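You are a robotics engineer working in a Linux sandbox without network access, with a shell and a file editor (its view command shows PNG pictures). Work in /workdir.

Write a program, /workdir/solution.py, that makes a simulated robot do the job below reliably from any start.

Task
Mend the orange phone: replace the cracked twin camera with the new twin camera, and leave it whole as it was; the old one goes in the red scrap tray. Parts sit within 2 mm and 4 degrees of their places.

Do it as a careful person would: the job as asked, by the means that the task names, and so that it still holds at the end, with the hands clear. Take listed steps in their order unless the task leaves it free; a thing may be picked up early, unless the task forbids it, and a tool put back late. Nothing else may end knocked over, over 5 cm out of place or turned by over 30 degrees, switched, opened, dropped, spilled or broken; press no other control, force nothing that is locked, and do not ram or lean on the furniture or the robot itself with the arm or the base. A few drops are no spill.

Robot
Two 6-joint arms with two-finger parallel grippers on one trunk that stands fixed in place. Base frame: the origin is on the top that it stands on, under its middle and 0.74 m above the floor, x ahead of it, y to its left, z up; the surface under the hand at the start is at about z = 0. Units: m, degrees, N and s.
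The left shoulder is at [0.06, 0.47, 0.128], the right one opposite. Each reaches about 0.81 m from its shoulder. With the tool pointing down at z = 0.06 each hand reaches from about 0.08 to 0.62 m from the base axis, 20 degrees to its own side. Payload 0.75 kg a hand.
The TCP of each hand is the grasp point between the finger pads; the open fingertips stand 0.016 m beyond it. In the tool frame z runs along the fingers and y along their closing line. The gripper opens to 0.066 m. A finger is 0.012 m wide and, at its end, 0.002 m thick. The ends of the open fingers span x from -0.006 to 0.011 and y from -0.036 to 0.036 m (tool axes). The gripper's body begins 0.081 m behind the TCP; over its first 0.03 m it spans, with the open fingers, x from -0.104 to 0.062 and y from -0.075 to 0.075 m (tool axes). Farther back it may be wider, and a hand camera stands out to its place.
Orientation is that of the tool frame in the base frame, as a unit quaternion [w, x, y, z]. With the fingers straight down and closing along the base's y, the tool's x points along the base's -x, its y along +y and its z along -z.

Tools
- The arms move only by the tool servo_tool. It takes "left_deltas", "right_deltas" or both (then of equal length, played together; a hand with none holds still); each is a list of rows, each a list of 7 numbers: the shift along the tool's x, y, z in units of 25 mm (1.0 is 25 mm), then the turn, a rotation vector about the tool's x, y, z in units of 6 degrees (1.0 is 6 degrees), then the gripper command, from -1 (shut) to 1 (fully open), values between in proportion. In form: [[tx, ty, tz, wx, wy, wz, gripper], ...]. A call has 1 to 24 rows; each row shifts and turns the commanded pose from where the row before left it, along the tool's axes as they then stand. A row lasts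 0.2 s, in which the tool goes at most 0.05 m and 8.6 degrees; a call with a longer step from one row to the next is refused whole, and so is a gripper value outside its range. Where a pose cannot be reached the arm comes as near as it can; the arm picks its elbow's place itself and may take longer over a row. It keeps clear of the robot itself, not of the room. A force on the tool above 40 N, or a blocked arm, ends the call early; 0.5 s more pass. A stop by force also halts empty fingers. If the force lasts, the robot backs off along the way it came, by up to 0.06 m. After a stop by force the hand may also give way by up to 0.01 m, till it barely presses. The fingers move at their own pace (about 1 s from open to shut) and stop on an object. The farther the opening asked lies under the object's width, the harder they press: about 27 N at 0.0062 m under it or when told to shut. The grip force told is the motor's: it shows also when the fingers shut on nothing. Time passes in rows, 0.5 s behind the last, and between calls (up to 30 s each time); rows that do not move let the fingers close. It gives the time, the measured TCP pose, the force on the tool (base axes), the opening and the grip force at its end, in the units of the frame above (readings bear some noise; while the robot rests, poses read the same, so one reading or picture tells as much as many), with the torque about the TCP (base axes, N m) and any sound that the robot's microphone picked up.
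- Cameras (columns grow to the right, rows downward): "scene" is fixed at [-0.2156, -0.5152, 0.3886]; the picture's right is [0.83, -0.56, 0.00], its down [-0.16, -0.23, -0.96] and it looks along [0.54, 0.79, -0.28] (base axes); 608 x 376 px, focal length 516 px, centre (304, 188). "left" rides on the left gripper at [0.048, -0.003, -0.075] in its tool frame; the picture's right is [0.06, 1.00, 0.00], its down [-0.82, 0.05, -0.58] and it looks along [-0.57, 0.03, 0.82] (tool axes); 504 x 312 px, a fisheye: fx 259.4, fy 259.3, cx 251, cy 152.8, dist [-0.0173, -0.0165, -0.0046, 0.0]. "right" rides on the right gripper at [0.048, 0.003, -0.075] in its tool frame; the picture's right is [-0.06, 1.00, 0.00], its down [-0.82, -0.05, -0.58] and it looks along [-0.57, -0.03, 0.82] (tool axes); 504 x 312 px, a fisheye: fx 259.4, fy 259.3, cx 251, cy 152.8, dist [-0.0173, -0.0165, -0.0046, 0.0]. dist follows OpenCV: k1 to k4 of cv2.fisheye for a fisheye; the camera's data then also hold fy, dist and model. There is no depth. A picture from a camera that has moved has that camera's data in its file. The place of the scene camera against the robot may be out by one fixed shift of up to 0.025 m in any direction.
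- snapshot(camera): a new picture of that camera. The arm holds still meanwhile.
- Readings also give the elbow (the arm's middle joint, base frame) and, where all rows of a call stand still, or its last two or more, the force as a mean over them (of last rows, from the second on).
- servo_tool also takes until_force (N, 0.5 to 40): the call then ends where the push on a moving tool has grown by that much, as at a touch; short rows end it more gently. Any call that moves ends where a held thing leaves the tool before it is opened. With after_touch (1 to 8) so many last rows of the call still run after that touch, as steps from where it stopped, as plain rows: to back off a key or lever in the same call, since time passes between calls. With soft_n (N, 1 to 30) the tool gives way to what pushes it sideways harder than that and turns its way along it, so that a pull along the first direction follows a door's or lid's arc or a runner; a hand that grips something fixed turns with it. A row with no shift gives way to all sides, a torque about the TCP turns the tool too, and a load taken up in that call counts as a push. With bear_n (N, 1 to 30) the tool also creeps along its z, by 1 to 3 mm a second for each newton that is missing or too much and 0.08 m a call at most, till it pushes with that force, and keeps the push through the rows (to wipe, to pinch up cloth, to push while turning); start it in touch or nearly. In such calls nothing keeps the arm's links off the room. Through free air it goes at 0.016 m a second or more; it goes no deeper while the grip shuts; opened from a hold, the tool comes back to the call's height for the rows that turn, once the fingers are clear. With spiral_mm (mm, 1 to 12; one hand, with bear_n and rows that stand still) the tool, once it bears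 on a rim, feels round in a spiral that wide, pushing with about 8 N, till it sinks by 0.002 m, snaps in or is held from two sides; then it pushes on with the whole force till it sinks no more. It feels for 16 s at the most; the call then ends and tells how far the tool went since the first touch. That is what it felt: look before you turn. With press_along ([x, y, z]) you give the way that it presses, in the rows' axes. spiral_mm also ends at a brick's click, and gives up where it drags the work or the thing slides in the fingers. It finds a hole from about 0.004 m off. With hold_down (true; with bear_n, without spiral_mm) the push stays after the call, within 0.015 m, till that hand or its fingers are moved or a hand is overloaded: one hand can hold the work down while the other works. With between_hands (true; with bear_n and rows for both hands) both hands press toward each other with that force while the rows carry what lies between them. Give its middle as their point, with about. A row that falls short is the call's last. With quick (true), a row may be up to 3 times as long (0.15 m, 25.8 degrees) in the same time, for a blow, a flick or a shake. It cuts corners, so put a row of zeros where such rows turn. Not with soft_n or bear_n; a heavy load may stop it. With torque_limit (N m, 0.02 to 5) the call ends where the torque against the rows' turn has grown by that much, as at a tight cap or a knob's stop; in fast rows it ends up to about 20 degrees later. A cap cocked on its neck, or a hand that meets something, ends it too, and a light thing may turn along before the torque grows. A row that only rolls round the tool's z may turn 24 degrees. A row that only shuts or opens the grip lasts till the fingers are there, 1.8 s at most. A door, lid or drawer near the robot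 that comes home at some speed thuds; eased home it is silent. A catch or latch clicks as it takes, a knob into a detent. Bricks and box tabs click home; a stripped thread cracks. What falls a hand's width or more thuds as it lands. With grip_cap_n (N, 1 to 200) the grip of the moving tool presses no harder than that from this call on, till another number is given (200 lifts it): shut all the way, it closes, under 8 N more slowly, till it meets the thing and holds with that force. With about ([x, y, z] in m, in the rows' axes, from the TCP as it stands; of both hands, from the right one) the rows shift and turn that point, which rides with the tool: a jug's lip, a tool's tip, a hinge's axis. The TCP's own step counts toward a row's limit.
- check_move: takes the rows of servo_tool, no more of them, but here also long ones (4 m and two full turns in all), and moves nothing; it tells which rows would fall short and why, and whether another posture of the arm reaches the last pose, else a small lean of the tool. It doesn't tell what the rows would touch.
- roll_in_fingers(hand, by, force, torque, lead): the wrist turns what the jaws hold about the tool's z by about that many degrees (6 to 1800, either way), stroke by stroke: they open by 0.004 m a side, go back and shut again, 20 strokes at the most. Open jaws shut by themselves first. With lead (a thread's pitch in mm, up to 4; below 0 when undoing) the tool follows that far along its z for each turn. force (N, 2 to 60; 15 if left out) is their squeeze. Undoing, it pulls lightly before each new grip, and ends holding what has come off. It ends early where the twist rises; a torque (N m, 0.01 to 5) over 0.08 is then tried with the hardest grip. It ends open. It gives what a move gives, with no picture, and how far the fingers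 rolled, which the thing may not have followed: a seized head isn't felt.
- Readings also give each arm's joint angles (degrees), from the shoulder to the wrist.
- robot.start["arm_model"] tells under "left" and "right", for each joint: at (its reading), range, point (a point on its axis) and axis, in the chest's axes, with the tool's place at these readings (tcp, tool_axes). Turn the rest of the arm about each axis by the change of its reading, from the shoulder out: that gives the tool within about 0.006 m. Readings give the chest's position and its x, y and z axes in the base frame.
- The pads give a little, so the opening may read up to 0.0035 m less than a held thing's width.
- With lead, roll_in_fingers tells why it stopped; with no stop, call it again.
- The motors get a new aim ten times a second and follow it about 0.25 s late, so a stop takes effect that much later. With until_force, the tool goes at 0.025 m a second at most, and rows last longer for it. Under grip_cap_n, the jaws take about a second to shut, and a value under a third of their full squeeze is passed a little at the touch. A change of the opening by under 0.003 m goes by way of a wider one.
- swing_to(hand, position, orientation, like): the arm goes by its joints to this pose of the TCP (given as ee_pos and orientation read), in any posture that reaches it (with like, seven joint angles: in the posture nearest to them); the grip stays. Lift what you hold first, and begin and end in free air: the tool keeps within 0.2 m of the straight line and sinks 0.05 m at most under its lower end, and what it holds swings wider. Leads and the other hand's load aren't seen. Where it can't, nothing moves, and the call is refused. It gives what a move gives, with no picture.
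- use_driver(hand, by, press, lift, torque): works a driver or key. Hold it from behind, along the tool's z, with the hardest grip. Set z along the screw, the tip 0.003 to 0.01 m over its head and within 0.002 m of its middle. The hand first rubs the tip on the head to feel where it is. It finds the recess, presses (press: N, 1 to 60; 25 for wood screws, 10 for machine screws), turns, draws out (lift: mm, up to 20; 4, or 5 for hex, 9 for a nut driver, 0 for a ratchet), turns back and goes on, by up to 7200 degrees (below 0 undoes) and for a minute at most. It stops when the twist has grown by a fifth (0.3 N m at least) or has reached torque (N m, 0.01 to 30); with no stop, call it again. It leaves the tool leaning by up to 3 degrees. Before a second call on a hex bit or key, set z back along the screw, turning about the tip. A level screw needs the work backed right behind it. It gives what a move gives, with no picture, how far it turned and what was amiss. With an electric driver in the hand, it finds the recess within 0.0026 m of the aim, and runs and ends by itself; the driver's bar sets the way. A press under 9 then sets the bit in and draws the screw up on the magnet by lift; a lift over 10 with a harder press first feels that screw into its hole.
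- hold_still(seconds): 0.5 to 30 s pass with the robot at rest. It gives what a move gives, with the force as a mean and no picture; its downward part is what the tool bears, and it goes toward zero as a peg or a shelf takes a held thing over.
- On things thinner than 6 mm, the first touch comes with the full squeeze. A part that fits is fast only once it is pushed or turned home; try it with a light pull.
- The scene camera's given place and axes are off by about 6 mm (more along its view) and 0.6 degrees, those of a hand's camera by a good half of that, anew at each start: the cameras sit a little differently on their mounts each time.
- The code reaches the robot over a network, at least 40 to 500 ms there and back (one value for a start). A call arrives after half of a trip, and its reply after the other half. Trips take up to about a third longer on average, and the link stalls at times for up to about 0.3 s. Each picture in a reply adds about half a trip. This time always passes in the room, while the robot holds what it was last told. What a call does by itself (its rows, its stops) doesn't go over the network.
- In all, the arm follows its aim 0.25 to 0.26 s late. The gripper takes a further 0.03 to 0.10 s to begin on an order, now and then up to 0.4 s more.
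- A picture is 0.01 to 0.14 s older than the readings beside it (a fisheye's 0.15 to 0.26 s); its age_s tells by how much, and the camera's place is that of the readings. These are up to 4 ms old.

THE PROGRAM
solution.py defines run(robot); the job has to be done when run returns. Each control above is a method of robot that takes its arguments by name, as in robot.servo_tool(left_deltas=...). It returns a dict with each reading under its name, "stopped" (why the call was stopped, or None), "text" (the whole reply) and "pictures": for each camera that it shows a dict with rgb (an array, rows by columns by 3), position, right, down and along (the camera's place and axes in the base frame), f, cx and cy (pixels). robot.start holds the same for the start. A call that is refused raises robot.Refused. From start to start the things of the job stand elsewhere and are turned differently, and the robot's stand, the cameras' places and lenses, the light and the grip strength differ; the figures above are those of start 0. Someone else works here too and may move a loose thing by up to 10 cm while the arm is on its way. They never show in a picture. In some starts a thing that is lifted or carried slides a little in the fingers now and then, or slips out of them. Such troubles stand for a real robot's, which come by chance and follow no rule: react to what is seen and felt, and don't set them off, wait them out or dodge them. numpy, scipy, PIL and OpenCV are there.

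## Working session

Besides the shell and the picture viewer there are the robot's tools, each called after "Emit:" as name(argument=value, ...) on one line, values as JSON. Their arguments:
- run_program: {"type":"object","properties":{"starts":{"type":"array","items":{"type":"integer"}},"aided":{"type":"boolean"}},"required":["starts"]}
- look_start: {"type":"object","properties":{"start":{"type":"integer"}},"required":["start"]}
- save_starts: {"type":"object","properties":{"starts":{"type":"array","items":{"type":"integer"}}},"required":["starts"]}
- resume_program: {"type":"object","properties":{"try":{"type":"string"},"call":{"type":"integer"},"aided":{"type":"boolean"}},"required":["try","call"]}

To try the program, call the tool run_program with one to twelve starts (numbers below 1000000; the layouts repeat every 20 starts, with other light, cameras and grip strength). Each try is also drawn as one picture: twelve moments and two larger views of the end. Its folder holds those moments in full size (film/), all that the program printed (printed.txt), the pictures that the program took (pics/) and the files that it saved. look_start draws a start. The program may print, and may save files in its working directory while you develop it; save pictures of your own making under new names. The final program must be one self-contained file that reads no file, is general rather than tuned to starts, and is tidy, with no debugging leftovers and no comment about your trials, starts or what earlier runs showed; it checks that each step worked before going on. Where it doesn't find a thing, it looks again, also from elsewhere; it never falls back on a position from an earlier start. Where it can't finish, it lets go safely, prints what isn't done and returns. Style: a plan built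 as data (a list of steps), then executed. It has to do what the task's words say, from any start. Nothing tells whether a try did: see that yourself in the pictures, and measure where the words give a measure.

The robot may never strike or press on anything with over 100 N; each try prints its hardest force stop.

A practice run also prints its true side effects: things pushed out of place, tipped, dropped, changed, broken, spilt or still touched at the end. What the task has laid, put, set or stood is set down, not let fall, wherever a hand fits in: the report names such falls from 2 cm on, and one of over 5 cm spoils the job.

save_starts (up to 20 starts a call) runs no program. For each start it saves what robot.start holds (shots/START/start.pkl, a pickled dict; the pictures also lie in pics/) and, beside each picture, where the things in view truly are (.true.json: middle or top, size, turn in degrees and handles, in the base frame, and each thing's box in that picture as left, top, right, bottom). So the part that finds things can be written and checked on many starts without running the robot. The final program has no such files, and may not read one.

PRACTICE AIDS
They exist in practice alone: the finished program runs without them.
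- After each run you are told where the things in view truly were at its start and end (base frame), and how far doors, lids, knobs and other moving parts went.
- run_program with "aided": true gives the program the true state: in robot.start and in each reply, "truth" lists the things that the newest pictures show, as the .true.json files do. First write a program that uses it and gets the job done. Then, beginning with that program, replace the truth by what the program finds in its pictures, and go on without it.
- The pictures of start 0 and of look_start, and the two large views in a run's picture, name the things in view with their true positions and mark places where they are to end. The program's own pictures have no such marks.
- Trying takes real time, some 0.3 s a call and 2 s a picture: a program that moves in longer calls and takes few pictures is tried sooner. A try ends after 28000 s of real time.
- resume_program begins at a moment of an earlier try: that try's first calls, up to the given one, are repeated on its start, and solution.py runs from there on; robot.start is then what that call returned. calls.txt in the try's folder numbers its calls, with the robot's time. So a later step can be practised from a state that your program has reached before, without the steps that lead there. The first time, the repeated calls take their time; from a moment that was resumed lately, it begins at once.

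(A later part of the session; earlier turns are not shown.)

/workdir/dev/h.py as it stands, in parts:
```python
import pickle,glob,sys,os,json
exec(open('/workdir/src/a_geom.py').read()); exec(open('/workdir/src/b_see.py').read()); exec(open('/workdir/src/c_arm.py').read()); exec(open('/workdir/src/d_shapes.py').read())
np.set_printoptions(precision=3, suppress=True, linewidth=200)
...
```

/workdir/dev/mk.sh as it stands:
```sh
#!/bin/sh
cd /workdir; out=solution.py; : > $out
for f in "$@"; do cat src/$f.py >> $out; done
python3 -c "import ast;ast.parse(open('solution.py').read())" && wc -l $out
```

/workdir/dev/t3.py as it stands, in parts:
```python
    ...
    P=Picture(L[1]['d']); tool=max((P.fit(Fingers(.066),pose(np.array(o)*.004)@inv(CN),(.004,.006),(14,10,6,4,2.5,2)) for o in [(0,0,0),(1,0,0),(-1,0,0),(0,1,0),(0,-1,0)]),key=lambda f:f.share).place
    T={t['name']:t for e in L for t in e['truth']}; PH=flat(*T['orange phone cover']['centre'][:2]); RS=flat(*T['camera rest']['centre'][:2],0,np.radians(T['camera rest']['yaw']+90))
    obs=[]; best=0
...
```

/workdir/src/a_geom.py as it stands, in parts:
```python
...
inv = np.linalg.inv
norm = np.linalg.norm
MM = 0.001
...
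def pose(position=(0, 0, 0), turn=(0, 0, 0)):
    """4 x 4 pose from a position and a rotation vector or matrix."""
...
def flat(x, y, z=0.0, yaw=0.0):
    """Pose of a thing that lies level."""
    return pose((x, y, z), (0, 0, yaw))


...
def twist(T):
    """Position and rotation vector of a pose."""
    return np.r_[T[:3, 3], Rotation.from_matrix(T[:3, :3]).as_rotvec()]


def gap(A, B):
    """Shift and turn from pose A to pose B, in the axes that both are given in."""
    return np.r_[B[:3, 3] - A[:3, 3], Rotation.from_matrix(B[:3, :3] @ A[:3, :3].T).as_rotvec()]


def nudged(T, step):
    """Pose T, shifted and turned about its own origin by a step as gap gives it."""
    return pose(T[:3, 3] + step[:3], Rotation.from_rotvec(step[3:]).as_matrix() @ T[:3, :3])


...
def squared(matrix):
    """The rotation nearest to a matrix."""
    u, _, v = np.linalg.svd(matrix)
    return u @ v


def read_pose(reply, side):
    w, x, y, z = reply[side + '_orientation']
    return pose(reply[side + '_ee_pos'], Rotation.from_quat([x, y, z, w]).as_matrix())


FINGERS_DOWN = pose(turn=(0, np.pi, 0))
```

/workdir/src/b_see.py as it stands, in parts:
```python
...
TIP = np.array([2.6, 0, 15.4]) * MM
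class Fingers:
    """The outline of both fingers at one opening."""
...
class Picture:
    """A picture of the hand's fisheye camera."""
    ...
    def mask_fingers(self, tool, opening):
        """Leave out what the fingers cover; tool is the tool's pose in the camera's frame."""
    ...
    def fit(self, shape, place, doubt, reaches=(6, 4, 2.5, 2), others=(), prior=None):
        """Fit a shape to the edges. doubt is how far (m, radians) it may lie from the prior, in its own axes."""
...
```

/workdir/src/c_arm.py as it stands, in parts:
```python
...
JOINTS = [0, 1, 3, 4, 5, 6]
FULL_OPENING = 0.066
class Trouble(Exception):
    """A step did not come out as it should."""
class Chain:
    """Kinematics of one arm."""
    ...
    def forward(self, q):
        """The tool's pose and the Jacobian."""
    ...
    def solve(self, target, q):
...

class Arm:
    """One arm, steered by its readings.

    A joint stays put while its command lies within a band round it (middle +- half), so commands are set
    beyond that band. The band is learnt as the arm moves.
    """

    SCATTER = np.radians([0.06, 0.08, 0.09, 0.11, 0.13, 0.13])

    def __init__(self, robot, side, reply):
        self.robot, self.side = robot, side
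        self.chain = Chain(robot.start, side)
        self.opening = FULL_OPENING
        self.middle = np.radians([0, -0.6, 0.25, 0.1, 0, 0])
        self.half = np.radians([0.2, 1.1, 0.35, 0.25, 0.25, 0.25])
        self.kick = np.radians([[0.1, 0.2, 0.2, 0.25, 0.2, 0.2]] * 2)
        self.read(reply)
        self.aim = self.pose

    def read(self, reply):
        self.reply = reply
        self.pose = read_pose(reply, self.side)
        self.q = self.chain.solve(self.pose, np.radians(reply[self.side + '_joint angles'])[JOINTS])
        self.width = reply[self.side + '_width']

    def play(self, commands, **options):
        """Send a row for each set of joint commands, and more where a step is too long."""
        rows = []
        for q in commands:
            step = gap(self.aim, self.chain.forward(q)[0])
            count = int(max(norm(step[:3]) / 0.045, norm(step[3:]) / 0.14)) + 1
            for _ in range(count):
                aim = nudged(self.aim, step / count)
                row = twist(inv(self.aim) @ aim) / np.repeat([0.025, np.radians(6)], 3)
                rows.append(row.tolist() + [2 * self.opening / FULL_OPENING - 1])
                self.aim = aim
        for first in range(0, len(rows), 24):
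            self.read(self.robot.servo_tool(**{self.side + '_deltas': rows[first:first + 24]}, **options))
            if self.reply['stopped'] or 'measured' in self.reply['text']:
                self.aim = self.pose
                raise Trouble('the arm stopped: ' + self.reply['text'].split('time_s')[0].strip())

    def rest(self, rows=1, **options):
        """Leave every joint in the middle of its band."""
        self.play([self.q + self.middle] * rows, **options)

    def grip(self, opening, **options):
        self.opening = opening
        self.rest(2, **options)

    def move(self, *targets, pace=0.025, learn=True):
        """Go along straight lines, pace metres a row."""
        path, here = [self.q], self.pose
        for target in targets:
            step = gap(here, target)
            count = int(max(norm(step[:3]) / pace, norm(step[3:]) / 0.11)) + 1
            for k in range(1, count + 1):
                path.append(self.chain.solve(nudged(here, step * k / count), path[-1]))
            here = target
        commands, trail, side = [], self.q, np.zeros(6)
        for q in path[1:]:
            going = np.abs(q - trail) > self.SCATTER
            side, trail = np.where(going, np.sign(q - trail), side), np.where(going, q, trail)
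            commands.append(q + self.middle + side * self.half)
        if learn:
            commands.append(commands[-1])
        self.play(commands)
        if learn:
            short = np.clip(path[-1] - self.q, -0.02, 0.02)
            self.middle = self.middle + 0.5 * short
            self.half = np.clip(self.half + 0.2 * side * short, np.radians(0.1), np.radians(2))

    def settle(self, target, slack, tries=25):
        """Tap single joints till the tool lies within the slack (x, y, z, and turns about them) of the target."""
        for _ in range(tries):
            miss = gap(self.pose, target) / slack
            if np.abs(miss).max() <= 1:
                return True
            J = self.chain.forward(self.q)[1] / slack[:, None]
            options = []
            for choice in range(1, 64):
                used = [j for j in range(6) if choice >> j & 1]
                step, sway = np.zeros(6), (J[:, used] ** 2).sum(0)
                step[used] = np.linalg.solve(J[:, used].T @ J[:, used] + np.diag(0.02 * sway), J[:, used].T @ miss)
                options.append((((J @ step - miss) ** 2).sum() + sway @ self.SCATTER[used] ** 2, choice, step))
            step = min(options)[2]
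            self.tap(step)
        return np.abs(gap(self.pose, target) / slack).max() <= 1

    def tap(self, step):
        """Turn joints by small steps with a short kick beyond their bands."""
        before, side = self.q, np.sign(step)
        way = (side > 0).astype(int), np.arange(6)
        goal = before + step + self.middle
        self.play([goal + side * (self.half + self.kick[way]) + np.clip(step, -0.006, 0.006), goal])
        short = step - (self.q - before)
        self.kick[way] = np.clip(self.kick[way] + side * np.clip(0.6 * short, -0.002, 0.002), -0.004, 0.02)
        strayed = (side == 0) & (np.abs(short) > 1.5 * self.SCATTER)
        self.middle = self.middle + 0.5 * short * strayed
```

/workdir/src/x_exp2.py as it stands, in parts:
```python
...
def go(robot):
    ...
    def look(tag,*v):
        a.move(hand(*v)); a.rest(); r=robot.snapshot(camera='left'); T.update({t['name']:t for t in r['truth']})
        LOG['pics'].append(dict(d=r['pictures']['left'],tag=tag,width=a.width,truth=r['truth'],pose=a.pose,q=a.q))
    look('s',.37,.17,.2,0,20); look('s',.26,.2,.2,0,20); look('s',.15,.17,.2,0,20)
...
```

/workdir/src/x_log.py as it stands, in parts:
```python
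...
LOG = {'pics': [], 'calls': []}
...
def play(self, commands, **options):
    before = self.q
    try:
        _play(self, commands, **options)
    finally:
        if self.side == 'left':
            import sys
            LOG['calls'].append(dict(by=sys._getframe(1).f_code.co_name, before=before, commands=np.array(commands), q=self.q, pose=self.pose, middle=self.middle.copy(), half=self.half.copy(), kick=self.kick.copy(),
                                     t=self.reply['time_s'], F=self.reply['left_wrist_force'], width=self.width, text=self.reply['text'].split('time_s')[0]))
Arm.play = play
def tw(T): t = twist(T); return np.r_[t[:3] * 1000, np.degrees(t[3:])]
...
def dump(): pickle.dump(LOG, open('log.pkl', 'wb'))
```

```bash
cd /workdir && python3 - <<'E'
s=open('src/c_arm.py').read()
a=s.index('class Arm:')
s=s[:a]+'''class Arm:
    """One arm. Its pose is the reading, put right by the joints' zero errors.

    A joint stays put while its command lies within a band round it, so commands are set beyond that band.
    The band is learnt as the arm moves.
    """

    SCATTER = np.radians([0.06, 0.08, 0.09, 0.11, 0.13, 0.13])
    SHOULDER = np.eye(6)[1]

    def __init__(self, robot, side):
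        self.robot, self.side = robot, side
        self.chain = Chain(robot.start, side)
        self.opening = FULL_OPENING
        self.zero_errors = np.zeros(6)
        self.middle = np.radians([0, -0.65, 0.05, 0.1, 0, 0])
        self.half = np.radians([0.15, 1.05, 0.38, 0.22, 0.2, 0.18])
        self.kick = np.radians([[0.15, 0.25, 0.2, 0.28, 0.25, 0.25]] * 2)
        self.read(robot.start)
        self.aim = read_pose(robot.start, side)

    def read(self, reply):
        self.reply = reply
        rough = np.radians(reply[self.side + '_joint angles'])[JOINTS]
        self.q = self.chain.solve(read_pose(reply, self.side), rough) + self.zero_errors
        self.pose = self.chain.forward(self.q)[0]
        self.width = reply[self.side + '_width']

    def reach(self, T):
        return norm(T[:2, 3] - self.chain.pivots[0, :2])

    def command(self, q, side=0):
        """The command that brings the joints to q from that side. The shoulder's band grows with its load."""
        load = np.radians(self.reach(self.chain.forward(q)[0]) - 0.45) * self.SHOULDER
        return q + self.middle - 2.3 * load + side * (self.half + 1.7 * load)

    def play(self, commands, **options):
        """Send a row for each set of joint commands, and more where a step is too long."""
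        rows = []
        for q in commands:
            step = gap(self.aim, self.chain.forward(q - self.zero_errors)[0])
            count = int(max(norm(step[:3]) / 0.045, norm(step[3:]) / 0.14)) + 1
            for _ in range(count):
                aim = nudged(self.aim, step / count)
                row = twist(inv(self.aim) @ aim) / np.repeat([0.025, np.radians(6)], 3)
                rows.append(row.tolist() + [2 * self.opening / FULL_OPENING - 1])
                self.aim = aim
        for first in range(0, len(rows), 24):
            self.read(self.robot.servo_tool(**{self.side + '_deltas': rows[first:first + 24]}, **options))
            if self.reply['stopped'] or 'measured' in self.reply['text']:
                self.aim = read_pose(self.reply, self.side)
                raise Trouble('the arm stopped: ' + self.reply['text'].split('time_s')[0].strip())

    def rest(self, rows=1):
        """Leave every joint in the middle of its band."""
        self.play([self.command(self.q)] * rows)

    def grip(self, opening):
        self.opening = opening
        self.rest(2)

    def move(self, *targets, pace=0.025):
        """Go along straight lines, pace metres a row, and slow down at the end."""
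        path, here = [self.q], self.pose
        for target in targets:
            step = gap(here, target)
            count = int(max(norm(step[:3]) / pace, norm(step[3:]) / 0.11)) + 1
            shares = np.arange(1, count + 1) / count
            if target is targets[-1]:
                shares = np.r_[shares[:-1], 1 - 0.4 / count, 1 - 0.1 / count, 1]
            for share in shares:
                path.append(self.chain.solve(nudged(here, step * share), path[-1]))
            here = target
        commands, trail, side = [], self.q, np.zeros(6)
        for q in path[1:]:
            going = np.abs(q - trail) > self.SCATTER
            side, trail = np.where(going, np.sign(q - trail), side), np.where(going, q, trail)
            commands.append(self.command(q, side))
        self.play(commands)
        short = np.clip(path[-1] - self.q, -0.012, 0.012)
        self.middle = self.middle + 0.35 * short
        self.half = np.clip(self.half + 0.12 * side * short, np.radians(0.1), np.radians(2))

    def dip(self, depth, pace=0.0012):
        """Go down (or up) a few millimetres by the shoulder alone, which keeps the tool steadiest sideways."""
        turn = self.SHOULDER * -depth / self.chain.forward(self.q)[1][2, 1]
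        count = int(abs(depth) / pace) + 1
        self.play([self.command(self.q + turn * k / count, np.sign(turn)) for k in range(count + 1)])

    def settle(self, target, slack, carried=np.eye(4), floor=None, tries=30):
        """Tap single joints till the carried frame lies within the slack of the target (3 shifts, 3 turns).

        With a floor, the sideways miss is judged where a dip would bring that frame down to this height.
        """
        for left in range(tries, -1, -1):
            here, J = self.pose @ carried, self.chain.forward(self.q)[1]
            J[:3] += np.cross(J[3:].T, here[:3, 3] - self.pose[:3, 3]).T
            miss = gap(here, target)
            if floor is not None:
                drift = J[:2, 1] / J[2, 1]
                miss[:2] += drift * (here[2, 3] - floor)
                J[:2] -= np.outer(drift, J[2])
            miss, J = miss / slack, J / np.array(slack)[:, None]
            if np.abs(miss).max() <= 1 or not left:
                return np.abs(miss).max() <= 1
            options = []
            for choice in range(1, 64):
                used = [j for j in range(6) if choice >> j & 1]
                step, sway = np.zeros(6), (J[:, used] ** 2).sum(0)
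                step[used] = np.linalg.solve(J[:, used].T @ J[:, used] + np.diag(0.003 * sway), J[:, used].T @ miss)
                cost = ((J @ step - miss) ** 2).sum() + sway @ (self.SCATTER[used] ** 2 + (0.25 * step[used]) ** 2)
                options.append((cost, choice, step))
            self.tap(min(options)[2])

    def tap(self, step):
        """Turn joints by small steps with a short kick beyond their bands."""
        before, side = self.q, np.sign(step)
        way = (side > 0).astype(int), np.arange(6)
        kick = side * self.kick[way] + np.clip(step, -0.006, 0.006)
        self.play([self.command(before + step, side) + kick, self.command(before + step)])
        short = step - (self.q - before)
        self.kick[way] = np.clip(self.kick[way] + side * np.clip(0.6 * short, -0.002, 0.002), -0.004, 0.016)
        strayed = (side == 0) & (np.abs(short) > 1.5 * self.SCATTER)
        self.middle = self.middle + 0.5 * short * strayed
'''
open('src/c_arm.py','w').write(s)
E
cat > src/x_exp3.py <<'E'

CN=pose([.048,-.0029,-.0742],squared(np.array([[.0599,-.8166,-.574],[.9982,.0491,.0342],[.0003,-.5751,.8181]])))
def hand(x,y,z,yaw=0,pitch=0):
    return pose((x,y,z),Rotation.from_euler('ZY',[yaw,pitch],degrees=True).as_matrix())@FINGERS_DOWN@pose(-TIP)
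def run(robot):
    try: go(robot)
    finally: dump()
def go(robot):
    LOG['start']=robot.start
    T={t['name']:t for t in robot.start['truth']}
    S={'PH':flat(*T['orange phone cover']['centre'][:2])}
    P=Picture(robot.start['pictures']['left']); tool=P.fit(Fingers(.066),inv(CN),(.004,.006),(14,10,6,4,2.5,2)).place
    b=Arm(robot,'right'); b.move(hand(.25,-.35,.24))
    a=Arm(robot,'left'); a.read(b.reply); a.zero_errors=np.radians([0,0,0,0,0,2.5]); a.read(b.reply)
    SEAT={'cover':flat(0,0,.0227),'bracket':flat(.047,0,.0213),'old':flat(.047,0,.018)}; SH={'cover':COVER,'bracket':BRACKET,'old':CAMERA}
    def look(tag,shape=HOLDER,part=None,hold=None,wide=False,say=True):
        r=robot.snapshot(camera='left'); d=r['pictures']['left']; P=Picture(d); P.mask_fingers(tool,a.width)
        others=[(SH[part],tool@hold)] if hold is not None else []
        f=P.fit(shape,tool@inv(a.pose)@S['PH'],(.01,.05) if wide else (.002,.01),(14,10,8,6,4,2.5,2) if wide else (4,2.5,2),others)
        if f.share>.5 and f.count>30: S['PH']=a.pose@inv(tool)@f.place
        msg=''
        if part:
            X=tool@hold if hold is not None else f.place@SEAT[part]
            if part!='old': g=P.fit(SH[part],X,(.002,.03)); X=g.place; msg='vis %.2f'%g.share
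            msg+=' rel %s'%tw(inv(f.place@SEAT[part])@X); S['hold']=inv(tool)@X
        t=[(np.round((np.array(t['centre'])-T['orange phone cover']['centre']*np.array([1,1,0]))*1000).astype(int).tolist(),t['yaw'],t['tilt']) for t in r['truth'] if part and {'old':'cracked'}.get(part,part) in t['name']]
        if say: print(len(LOG['pics']),tag,'%.2f'%f.share,msg,t,'F',a.reply['left_wrist_force'][2],a.reply['text'].split('time_s')[0])
        LOG['pics'].append(dict(d=d,tag=tag,place=f.place,tool=tool,width=a.width,truth=r['truth'],pose=a.pose,q=a.q))
    FINE=np.r_[.0003,.0003,.0008,np.radians([1,1,.4])]
    def H(x,y,z,yaw=0,pitch=0): return S['PH']@hand(x/1000,y/1000,z/1000,yaw,pitch)
    def trial(part,x,z,top,opening,shape,offs,entry):
        a.opening=opening
        a.move(H(x,0,top+25)); look('over',wide=True,say=False)
        for off in offs:
            a.move(H(x,0,top+5)); a.rest(); look('near',shape,say=False); a.settle(H(x,0,top+3),FINE*3); a.move(H(x,0,z),pace=.004); a.settle(H(x,0,z),FINE*1.5); a.grip(0)
            look('held',shape,part,say=False); hold=S['hold']
            a.dip(-(entry+3)*MM); a.rest(); look('up',shape,part,hold,say=False); hold=S['hold']
            tg=S['PH']@SEAT[part]@flat(off[0]*MM,off[1]*MM,(entry+2)*MM,np.radians(off[2])); n=len(LOG['calls'])
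            ok=a.settle(tg,FINE if part!='cover' else np.r_[FINE[:3],np.radians([.7,.4,.2])],hold,floor=tg[2,3]-2*MM); print('== %s'%part,off,'settle',ok,len(LOG['calls'])-n)
            look('hover',shape,part,hold); z0=(a.pose@hold)[2,3]-(S['PH']@SEAT[part])[2,3]
            a.dip(z0+3*MM); look('down',shape,part,hold); a.grip(opening); a.move(H(x,0,top+12),pace=.006); a.rest(); look('free',shape,part)
        a.move(H(x,0,top+5)); a.rest(); look('near',shape,say=False); a.settle(H(x,0,top+3),FINE*3); a.move(H(x,0,z),pace=.004); a.settle(H(x,0,z),FINE*1.5); a.grip(0); a.dip(-.006)
    def put(x,y,z,zc,opening):
        a.move(H(x,y,zc)); a.move(H(x,y,z+5),pace=.01); a.dip(.006); a.grip(opening); a.move(H(x,y,70))
    a.move(H(10,0,110,0,20)); look('survey',wide=True)
    trial('cover',-4,28.5,40,.05,HOLDER,[(0,0,0),(1,0,0),(0,1,0),(-1.5,0,0),(0,-1.5,0),(0,0,1),(2.5,0,0)],4)
    a.move(H(-4,0,60)); put(-4,150,6,60,.05)
    trial('bracket',47,23.6,27,.046,OPEN_PHONE,[(0,0,0),(1,0,0),(0,1,0),(-1.5,0,0),(0,-1.5,0),(0,0,3),(2.5,0,0)],5)
    a.move(H(47,0,55)); put(-130,0,3,55,.046)
    trial('old',47,21.8,26,.040,OPEN_PHONE,[(0,0,0),(.7,0,0),(0,.7,0),(-1.1,0,0),(0,-1.1,0),(0,0,3),(1.6,0,0),(0,1.6,0),(-2.2,0,0)],2.5)
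E
dev/mk.sh a_geom b_see c_arm d_shapes x_log x_exp3
```

```text
540 solution.py
```

Emit:
run_program(starts=[0], aided=true)

```text
start 0: the program ran to its end; ended at 903 s after 785 calls; force stops 0; side effects: rp cracked is still touched; picture: runs/009_start0/film.png
truly, at the start (base frame, m): new twin camera middle [0.19, 0.245, 0.019], turned -65.0 degrees; orange phone cover middle [0.35, 0.1, 0.031], turned -90.0 degrees; cracked twin camera middle [0.397, 0.1, 0.022], turned -90.0 degrees; scrap top [0.31, -0.055, 0.004], turned -90.0 degrees; red scrap tray middle [0.31, -0.055, 0.011], turned -90.0 degrees; camera leaflet middle [0.576, 0.083, 0.133], turned -89.0 degrees; camera rest middle [0.19, 0.245, 0.008], turned -65.0 degrees; front shell middle [0.395, -0.288, 0.019], turned -90.0 degrees; rubber keypad middle [0.27, -0.288, 0.017], turned -90.0 degrees; front parts board middle [0.35, -0.335, 0.008], turned -90.0 degrees; logic board middle [0.395, -0.382, 0.017], turned -90.0 degrees; small display middle [0.27, -0.382, 0.017], turned -90.0 degrees
truly, at the end (base frame, m): new twin camera middle [0.19, 0.245, 0.019], turned -65.0 degrees; camera bracket middle [0.221, 0.103, 0.003], turned -91.0 degrees; orange phone cover middle [0.352, 0.258, 0.009], turned -92.0 degrees; cracked twin camera middle [0.399, 0.1, 0.027], turned -90.0 degrees; scrap top [0.31, -0.055, 0.004], turned -90.0 degrees; camera leaflet middle [0.576, 0.083, 0.133], turned -89.0 degrees; red scrap tray middle [0.31, -0.055, 0.011], turned -90.0 degrees; small display middle [0.27, -0.382, 0.017], turned -90.0 degrees; rubber keypad middle [0.27, -0.288, 0.017], turned -90.0 degrees; camera rest middle [0.19, 0.245, 0.008], turned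 -65.0 degrees; front parts board middle [0.35, -0.335, 0.008], turned -90.0 degrees; logic board middle [0.395, -0.382, 0.017], turned -90.0 degrees; front shell middle [0.395, -0.288, 0.019], turned -90.0 degrees; slim battery middle [0.27, -0.647, 0.018], turned -90.0 degrees; keypad phone leaflet middle [0.609, -0.52, 0.133], turned -90.0 degrees; rear parts board middle [0.35, -0.705, 0.008], turned -90.0 degrees
el [-0.38  0.19  0.73 -0.26 -0.4   0.35] [([47, 0, 23], -90.0, 0)] F 2.1 
95 free 0.91  rel [-0. -0.  0. -0.  0. -0.] [([47, 0, 22], -90.0, 0)] F 0.9 
== old (0.7, 0, 0) settle True 1
99 hover 0.96  rel [ 0.9  -0.47  4.67 -0.39 -0.39 -0.03] [([48, -1, 27], -90.0, 0)] F -3.3 
100 down 0.94  rel [ 0.31  0.07 -0.09  0.03 -0.06 -0.08] [([47, 0, 22], -90.0, 0)] F 3.2 
101 free 0.88  rel [-0.  0.  0. -0.  0.  0.] [([47, 0, 22], -90.0, 0)] F 0.9 
== old (0, 0.7, 0) settle True 12
105 hover 0.94  rel [ 0.21  0.23  4.94 -0.39 -0.36  0.05] [([47, 1, 27], -90.0, 1)] F -2.4 
106 down 0.94  rel [-0.54  0.08 -0.01  0.01  0.02  0.05] [([47, 0, 22], -90.0, 0)] F 2.7 
107 free 0.90  rel [-0.  0.  0. -0.  0. -0.] [([47, 0, 22], -90.0, 0)] F 2.0 
== old (-1.1, 0, 0) settle True 8
111 hover 0.96  rel [-0.86 -0.44  3.97 -0.55 -0.19  0.05] [([46, 0, 26], -90.0, 0)] F -1.5 
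112 down 0.98  rel [ 0.02 -0.57 -0.15 -0.49 -0.25  0.05] [([47, 0, 22], -90.0, 0)] F 4.8 
113 free 0.90  rel [ 0.  0.  0.  0. -0.  0.] [([47, 0, 22], -90.0, 0)] F 0.2 
== old (0, -1.1, 0) settle True 8
117 hover 0.94  rel [ 0.16 -1.18  4.77 -0.41  0.04  0.06] [([47, -1, 27], -90.0, 0)] F -2.0 
118 down 0.95  rel [-0.1  -0.37  0.79 -0.07  0.26  0.03] [([47, 0, 23], -90.0, 0)] F 6.3 
119 free 0.91  rel [ 0.  0.  0. -0. -0. -0.] [([47, 0, 22], -90.0, 0)] F -2.0 
== old (0, 0, 3) settle True 7
123 hover 0.93  rel [ 0.05 -0.45  4.59 -0.59 -0.5   2.79] [([47, 0, 27], -87.0, 1)] F 0.3 
124 down 0.98  rel [ 0.13  0.49  1.14 -0.26 -0.32  2.74] [([47, 1, 23], -87.0, 1)] F 6.3 
125 free 0.89  rel [-0. -0.  0.  0.  0.  0.] [([47, 0, 22], -90.0, 0)] F 0.5 
== old (1.6, 0, 0) settle True 8
129 hover 0.98  rel [ 1.98 -0.45  5.1  -0.03 -0.34 -0.13] [([49, 0, 27], -90.0, 0)] F -3.9 
130 down 0.95  rel [ 0.38 -0.41 -0.36  0.42  0.31 -0.21] [([47, 0, 22], -90.0, 0)] F 7.2 
131 free 0.89  rel [ 0.  0. -0.  0. -0.  0.] [([47, 0, 22], -90.0, 0)] F 1.6 
== old (0, 1.6, 0) settle True 2
135 hover 0.98  rel [ 0.    1.15  4.67  0.03 -0.41 -0.03] [([47, 1, 26], -90.0, 0)] F 0.7 
136 down 0.97  rel [ 0.02  0.91  0.81  0.14 -0.22 -0.08] [([47, 0, 22], -90.0, 0)] F 6.7 
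137 free 0.89  rel [-0. -0.  0. -0.  0.  0.] [([47, 0, 22], -90.0, 0)] F 1.7 
== old (-2.2, 0, 0) settle False 30
141 hover 0.99  rel [-2.33  0.3   3.31 -0.15  0.59 -0.09] [([45, 0, 25], -91.0, 2)] F -2.6 
142 down 0.96  rel [-1.35  0.58  1.99  0.    0.37 -0.08] [([46, 1, 23], -91.0, 2)] F 7.7 
143 free 0.90  rel [-0. -0.  0. -0.  0.  0.] [([47, 0, 22], -90.0, 0)] F -2.2
```

```bash
cd /workdir; ls; ls src dev runs; grep -n "==" runs/009_start0/printed.txt | head -60
```

```text
dev
pics
runs
shots
solution.py
src
start0
dev:
a.png
b.png
ba.py
ba1.py
ba2.py
ba3.py
c.png
edge.py
fing.npy
fing.py
fmask.png
fmask.py
fr1.py
fr2.py
fr3.py
geo.py
h.py
kin.py
lib0.py
lm.py
logm.py
look.pkl
m0.png
m1.png
mk.sh
mont.py
t1.py
t2.py
t3.py
t4.py
tab.py

runs:
002_start0
003_start0
004_start0
005_start0
006_start0
006_start15
006_start2
006_start9
007_start0
008_start1
008_start10
008_start12
008_start15
008_start2
008_start6
008_start7
008_start9
009_start0

src:
a_geom.py
b_see.py
c_arm.py
d_shapes.py
x_exp1.py
x_exp2.py
x_exp3.py
x_log.py
2:== cover (0, 0, 0) settle True 4
6:== cover (1, 0, 0) settle True 3
10:== cover (0, 1, 0) settle False 30
14:== cover (-1.5, 0, 0) settle False 30
18:== cover (0, -1.5, 0) settle True 23
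22:== cover (0, 0, 1) settle False 30
26:== cover (2.5, 0, 0) settle True 8
30:== bracket (0, 0, 0) settle True 7
34:== bracket (1, 0, 0) settle True 5
38:== bracket (0, 1, 0) settle True 12
42:== bracket (-1.5, 0, 0) settle True 4
46:== bracket (0, -1.5, 0) settle True 5
50:== bracket (0, 0, 3) settle True 27
54:== bracket (2.5, 0, 0) settle False 30
58:== old (0, 0, 0) settle True 11
62:== old (0.7, 0, 0) settle True 1
66:== old (0, 0.7, 0) settle True 12
70:== old (-1.1, 0, 0) settle True 8
74:== old (0, -1.1, 0) settle True 8
78:== old (0, 0, 3) settle True 7
82:== old (1.6, 0, 0) settle True 8
86:== old (0, 1.6, 0) settle True 2
90:== old (-2.2, 0, 0) settle False 30
```

```bash
cd /workdir; cat src/a_geom.py src/b_see.py
```

```text
import cv2
import numpy as np
from scipy.spatial.transform import Rotation

inv = np.linalg.inv
norm = np.linalg.norm
MM = 0.001


# ---------------------------------------------------------------- poses

def pose(position=(0, 0, 0), turn=(0, 0, 0)):
    """4 x 4 pose from a position and a rotation vector or matrix."""
    T = np.eye(4)
    turn = np.asarray(turn, float)
    T[:3, :3] = turn if turn.ndim == 2 else Rotation.from_rotvec(turn).as_matrix()
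    T[:3, 3] = position
    return T


def flat(x, y, z=0.0, yaw=0.0):
    """Pose of a thing that lies level."""
    return pose((x, y, z), (0, 0, yaw))


def raised(T, dz):
    return pose((0, 0, dz)) @ T


def twist(T):
    """Position and rotation vector of a pose."""
    return np.r_[T[:3, 3], Rotation.from_matrix(T[:3, :3]).as_rotvec()]


def gap(A, B):
    """Shift and turn from pose A to pose B, in the axes that both are given in."""
    return np.r_[B[:3, 3] - A[:3, 3], Rotation.from_matrix(B[:3, :3] @ A[:3, :3].T).as_rotvec()]


def nudged(T, step):
    """Pose T, shifted and turned about its own origin by a step as gap gives it."""
    return pose(T[:3, 3] + step[:3], Rotation.from_rotvec(step[3:]).as_matrix() @ T[:3, :3])


def apply(T, points):
    return np.asarray(points) @ T[:3, :3].T + T[:3, 3]


def yaw_of(T):
    return np.arctan2(T[1, 0], T[0, 0])


def tilt_of(T):
    return np.arccos(np.clip(T[2, 2], -1, 1))


def levelled(T, z):
    return flat(T[0, 3], T[1, 3], z, yaw_of(T))


def squared(matrix):
    """The rotation nearest to a matrix."""
    u, _, v = np.linalg.svd(matrix)
    return u @ v


def read_pose(reply, side):
    w, x, y, z = reply[side + '_orientation']
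    return pose(reply[side + '_ee_pos'], Rotation.from_quat([x, y, z, w]).as_matrix())


FINGERS_DOWN = pose(turn=(0, np.pi, 0))


# ---------------------------------------------------------------- pictures and outlines

BRIGHT = np.array([1, 1, 1]) / 3
WARM = np.array([0.7, 0, -0.7])
NOT_GREEN = np.array([1, -2, 1.0])


def rounded(box, z, spacing):
    """Points and outward normals round a level box (x, y, half x, half y, corner radius)."""
    cx, cy, hx, hy, r = box
    points, normals = [], []
    for axis, half, span in ((0, hx, hy - r), (1, hy, hx - r)):
        count = int(round(2 * span / spacing))
        for side in (1, -1):
            for t in (np.arange(count) + 0.5) / max(count, 1) * 2 - 1:
                points.append(np.roll([side * half, t * span], axis))
                normals.append(np.roll([side, 0], axis))
    count = 4 * int(round(r * np.pi / 2 / spacing))
    for angle in (np.arange(count) + 0.5) / max(count, 1) * 2 * np.pi:
        n = np.array([np.cos(angle), np.sin(angle)])
        points.append(n * r + np.sign(n) * [hx - r, hy - r])
        normals.append(n)
    count = len(points)
    return np.c_[np.array(points) + [cx, cy], np.full(count, z)], np.c_[np.array(normals), np.zeros(count)]


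def outside(points, box):
    """Signed distance of points from a level box, seen from above."""
    cx, cy, hx, hy, r = box
    q = np.abs(points[..., :2] - [cx, cy]) - [hx - r, hy - r]
    return norm(np.maximum(q, 0), axis=-1) + np.minimum(q.max(-1), 0) - r


class Shape:
    """The edges by which a thing is known, and the blocks with which it hides things. All in mm.

    An edge is (box, top, foot, tint, spacing, keep). The inside has more of the tint than the outside.
    Where the edge faces the camera, it shows at the height of its foot; without a foot it is left out there.
    A block is (box, foot, top).
    """

    def __init__(self, edges, blocks=()):
        parts = []
        for box, top, foot, tint, spacing, *keep in edges:
            p, n = rounded(box, top, spacing)
            if keep:
                wanted = keep[0](p, n)
                p, n = p[wanted], n[wanted]
            parts.append((p * MM, n, np.full(len(p), np.nan if foot is None else foot * MM),
                          np.tile(tint, (len(p), 1)), np.full(len(p), len(parts))))
        self.points, self.normals, self.feet, self.tints, self.groups = map(np.concatenate, zip(*parts))
        self.blocks = [(np.array(box) * MM, foot * MM, top * MM) for box, foot, top in blocks]

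    def hides(self, points, eye, margin):
        hidden = np.zeros(len(points), bool)
        for box, foot, top in self.blocks:
            for z in np.linspace(foot, top, 2 + int((top - foot) / 0.004)):
                share = (z - points[:, 2]) / (eye[2] - points[:, 2])
                crossing = points + share[:, None] * (eye - points)
                hidden |= (top > points[:, 2] + margin) & (share > 0) & (outside(crossing, box) < margin)
        return hidden

    def outline(self, place, others=()):
        """Points, normals, tangents, tints and groups of the edges in sight. Places are in the camera's frame."""
        eye = inv(place)[:3, 3]
        points = self.points.copy()
        facing = ((eye - points) * self.normals).sum(1) > 0
        points[facing, 2] = self.feet[facing]
        seen = ~np.isnan(points[:, 2])
        seen &= ~self.hides(np.where(seen[:, None], self.points, 0), eye, 0.5 * MM)
        for shape, there in others:
            seen &= ~shape.hides(apply(inv(there) @ place, np.nan_to_num(points)), inv(there)[:3, 3], 1.2 * MM)
        normals = self.normals[seen]
        return points[seen], normals, np.cross([0, 0, 1], normals), self.tints[seen], self.groups[seen]


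# Corners of a finger's outline in the tool frame, y from its pad: outer edge (2), tip (2), inner edge.
FINGER = np.array([[14.92, 18.67, -22.75], [7.65, 1.6, 15], [9.5, 0, 15.4], [-2.4, -0.05, 15.45], [-26, 6.5, -49]]) * MM
TIP = np.array([2.6, 0, 15.4]) * MM


class Fingers:
    """The outline of both fingers at one opening."""

    def __init__(self, opening):
        self.opening = opening

    def corners(self, side):
        return (FINGER + [0, self.opening / 2, 0]) * [1, side, 1]

    def outline(self, place, others=()):
        parts = []
        for side in (1, -1):
            c = self.corners(side)
            for a, b, out, count in ((0, 1, (1, side, 0.3), 30), (2, 3, (0, -side, 0), 14), (3, 4, (0.3, -side, 0), 40)):
                points = c[a] + np.linspace(0.2 if a == 2 else 0.1, 0.88, count)[:, None] * (c[b] - c[a])
                parts.append([points] + [np.tile(v, (count, 1)) for v in (out, (c[b] - c[a]) / norm(c[b] - c[a]), -BRIGHT)]
                             + [np.full(count, len(parts))])
        return tuple(map(np.concatenate, zip(*parts)))


class Picture:
    """A picture of the hand's fisheye camera."""

    def __init__(self, data):
        self.focal = np.array([data['f'], data['fy']])
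        self.centre = np.array([data['cx'], data['cy']])
        self.bend = np.r_[np.array(data['dist'])[::-1], 1]
        self.rgb = cv2.GaussianBlur(np.float32(data['rgb']), (0, 0), 0.7)
        lit = np.uint8(data['rgb'].max(-1) > 5)
        self.rgb *= 130 / np.percentile(self.rgb.mean(-1)[lit > 0], 75)
        lit = cv2.morphologyEx(lit, cv2.MORPH_CLOSE, np.ones((15, 15), np.uint8))
        self.clear = cv2.erode(lit, np.ones((7, 7), np.uint8), borderValue=0)

    def project(self, points):
        r = np.hypot(points[..., 0], points[..., 1]) + 1e-12
        angle = np.minimum(np.arctan2(r, points[..., 2]), 1.35)
        return self.centre + self.focal * points[..., :2] * (angle * np.polyval(self.bend, angle ** 2) / r)[..., None]

    def mask_fingers(self, tool, opening):
        """Leave out what the fingers cover; tool is the tool's pose in the camera's frame."""
        for side in (1, -1):
            c = Fingers(opening).corners(side)
            wing = [0, side * 0.08, 0]
            ring = np.array([c[0] + wing + [0.01, 0, 0], c[0], c[1], c[3], c[4] + (c[4] - c[3]) * 0.15, c[4] + wing + [0, 0, -0.03]])
            line = np.vstack([np.linspace(a, b, 12) for a, b in zip(ring, np.roll(ring, -1, 0))])
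            polygon = np.int32(np.round(self.project(apply(tool, line))))
            cv2.fillPoly(self.clear, [polygon], 0)
            cv2.polylines(self.clear, [polygon], True, 0, 5)

    def sample(self, pixels, image=None, how=cv2.INTER_CUBIC):
        grid = np.float32(pixels).reshape(-1, pixels.shape[-2], 2)
        values = cv2.remap(self.rgb if image is None else image, grid, None, how)
        return values.reshape(pixels.shape[:-1] + values.shape[2:])

    def shows(self, pixels):
        return self.sample(pixels, self.clear, cv2.INTER_NEAREST) > 0

    def edges(self, place, outline, reach):
        """For each outline point in view: the nearest fitting edge within reach pixels, and its strength."""
        points, normals, tangents, tints, groups = outline
        at = self.project(apply(place, points))
        along = self.project(apply(place, points + tangents * 1e-4)) - at
        along /= norm(along, axis=1, keepdims=True) + 1e-12
        across = along[:, ::-1] * [1, -1]
        across *= np.sign((across * (self.project(apply(place, points + normals * 1e-4)) - at)).sum(1))[:, None]
        steps = np.arange(-reach - 1, reach + 1.01, 0.25)
        line = at[:, None] + steps[:, None] * across[:, None]
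        profile = sum((self.sample(line + k * along[:, None]) * tints[:, None]).sum(-1) for k in (-1, 0, 1)) / 3
        slope, steps = profile[:, :-4] - profile[:, 4:], steps[2:-2]
        peaks = (slope[:, 1:-1] >= slope[:, :-2]) & (slope[:, 1:-1] > slope[:, 2:])
        merit = np.where(peaks, slope[:, 1:-1] / (1 + (steps[1:-1] / reach) ** 2), -1)
        best, row = merit.argmax(1) + 1, np.arange(len(points))
        a, b, c = (slope[row, best + k] for k in (-1, 0, 1))
        offset = steps[best] + 0.125 * (a - c) / np.minimum(a - 2 * b + c, -1e-6) * (merit.max(1) > 0)
        found = at + offset[:, None] * across
        view = self.shows(at[None])[0]
        strength = np.where(self.shows(found[None])[0] & (merit.max(1) > 0), b, 0)
        return points[view], found[view], across[view], strength[view], groups[view]

    def fit(self, shape, place, doubt, reaches=(6, 4, 2.5, 2), others=(), prior=None):
        """Fit a shape to the edges. doubt is how far (m, radians) it may lie from the prior, in its own axes."""
        prior = place if prior is None else prior
        pull = 1 / np.repeat(doubt, 6 // len(doubt))
        result = Fit(place, 0.0, 0, np.diag(1 / pull ** 2), {})
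        for reach in reaches:
            outline = shape.outline(place, others)
            if len(outline[0]) < 8:
                return result
            points, found, across, strength, groups = self.edges(place, outline, reach)
            if len(points) < 8:
                return result
            trust = np.clip((strength - 2) / 6, 0, 1)
            for width in (reach / 2, reach / 4, reach / 6, reach / 6):
                at = self.project(apply(place, points))
                miss = ((at - found) * across).sum(1)
                moves = [apply(place, points + d) for d in np.eye(3) * 1e-5]
                moves += [apply(place, points + np.cross(d, points)) for d in np.eye(3) * 1e-5]
                slopes = np.array([((self.project(m) - at) * across).sum(1) for m in moves]).T / 1e-5
                weighted = slopes.T * trust / (1 + (miss / width) ** 2) ** 2 / 0.6 ** 2
                spread = inv(weighted @ slopes + np.diag(pull ** 2))
                step = -spread @ (weighted @ miss + pull ** 2 * twist(inv(prior) @ place))
                place = place @ pose(step[:3], step[3:])
        good = (np.abs(miss) < 0.8) & (strength > 3.5)
        shares = {int(g): good[groups == g].mean() for g in np.unique(groups)}
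        return Fit(place, good.mean(), int(good.sum()), spread, shares)


class Fit:
    """A fitted place with the share and number of edge points that agree, and its covariance."""

    def __init__(self, place, share, count, spread, shares):
        self.place, self.share, self.count, self.spread, self.shares = place, share, count, spread, shares
```

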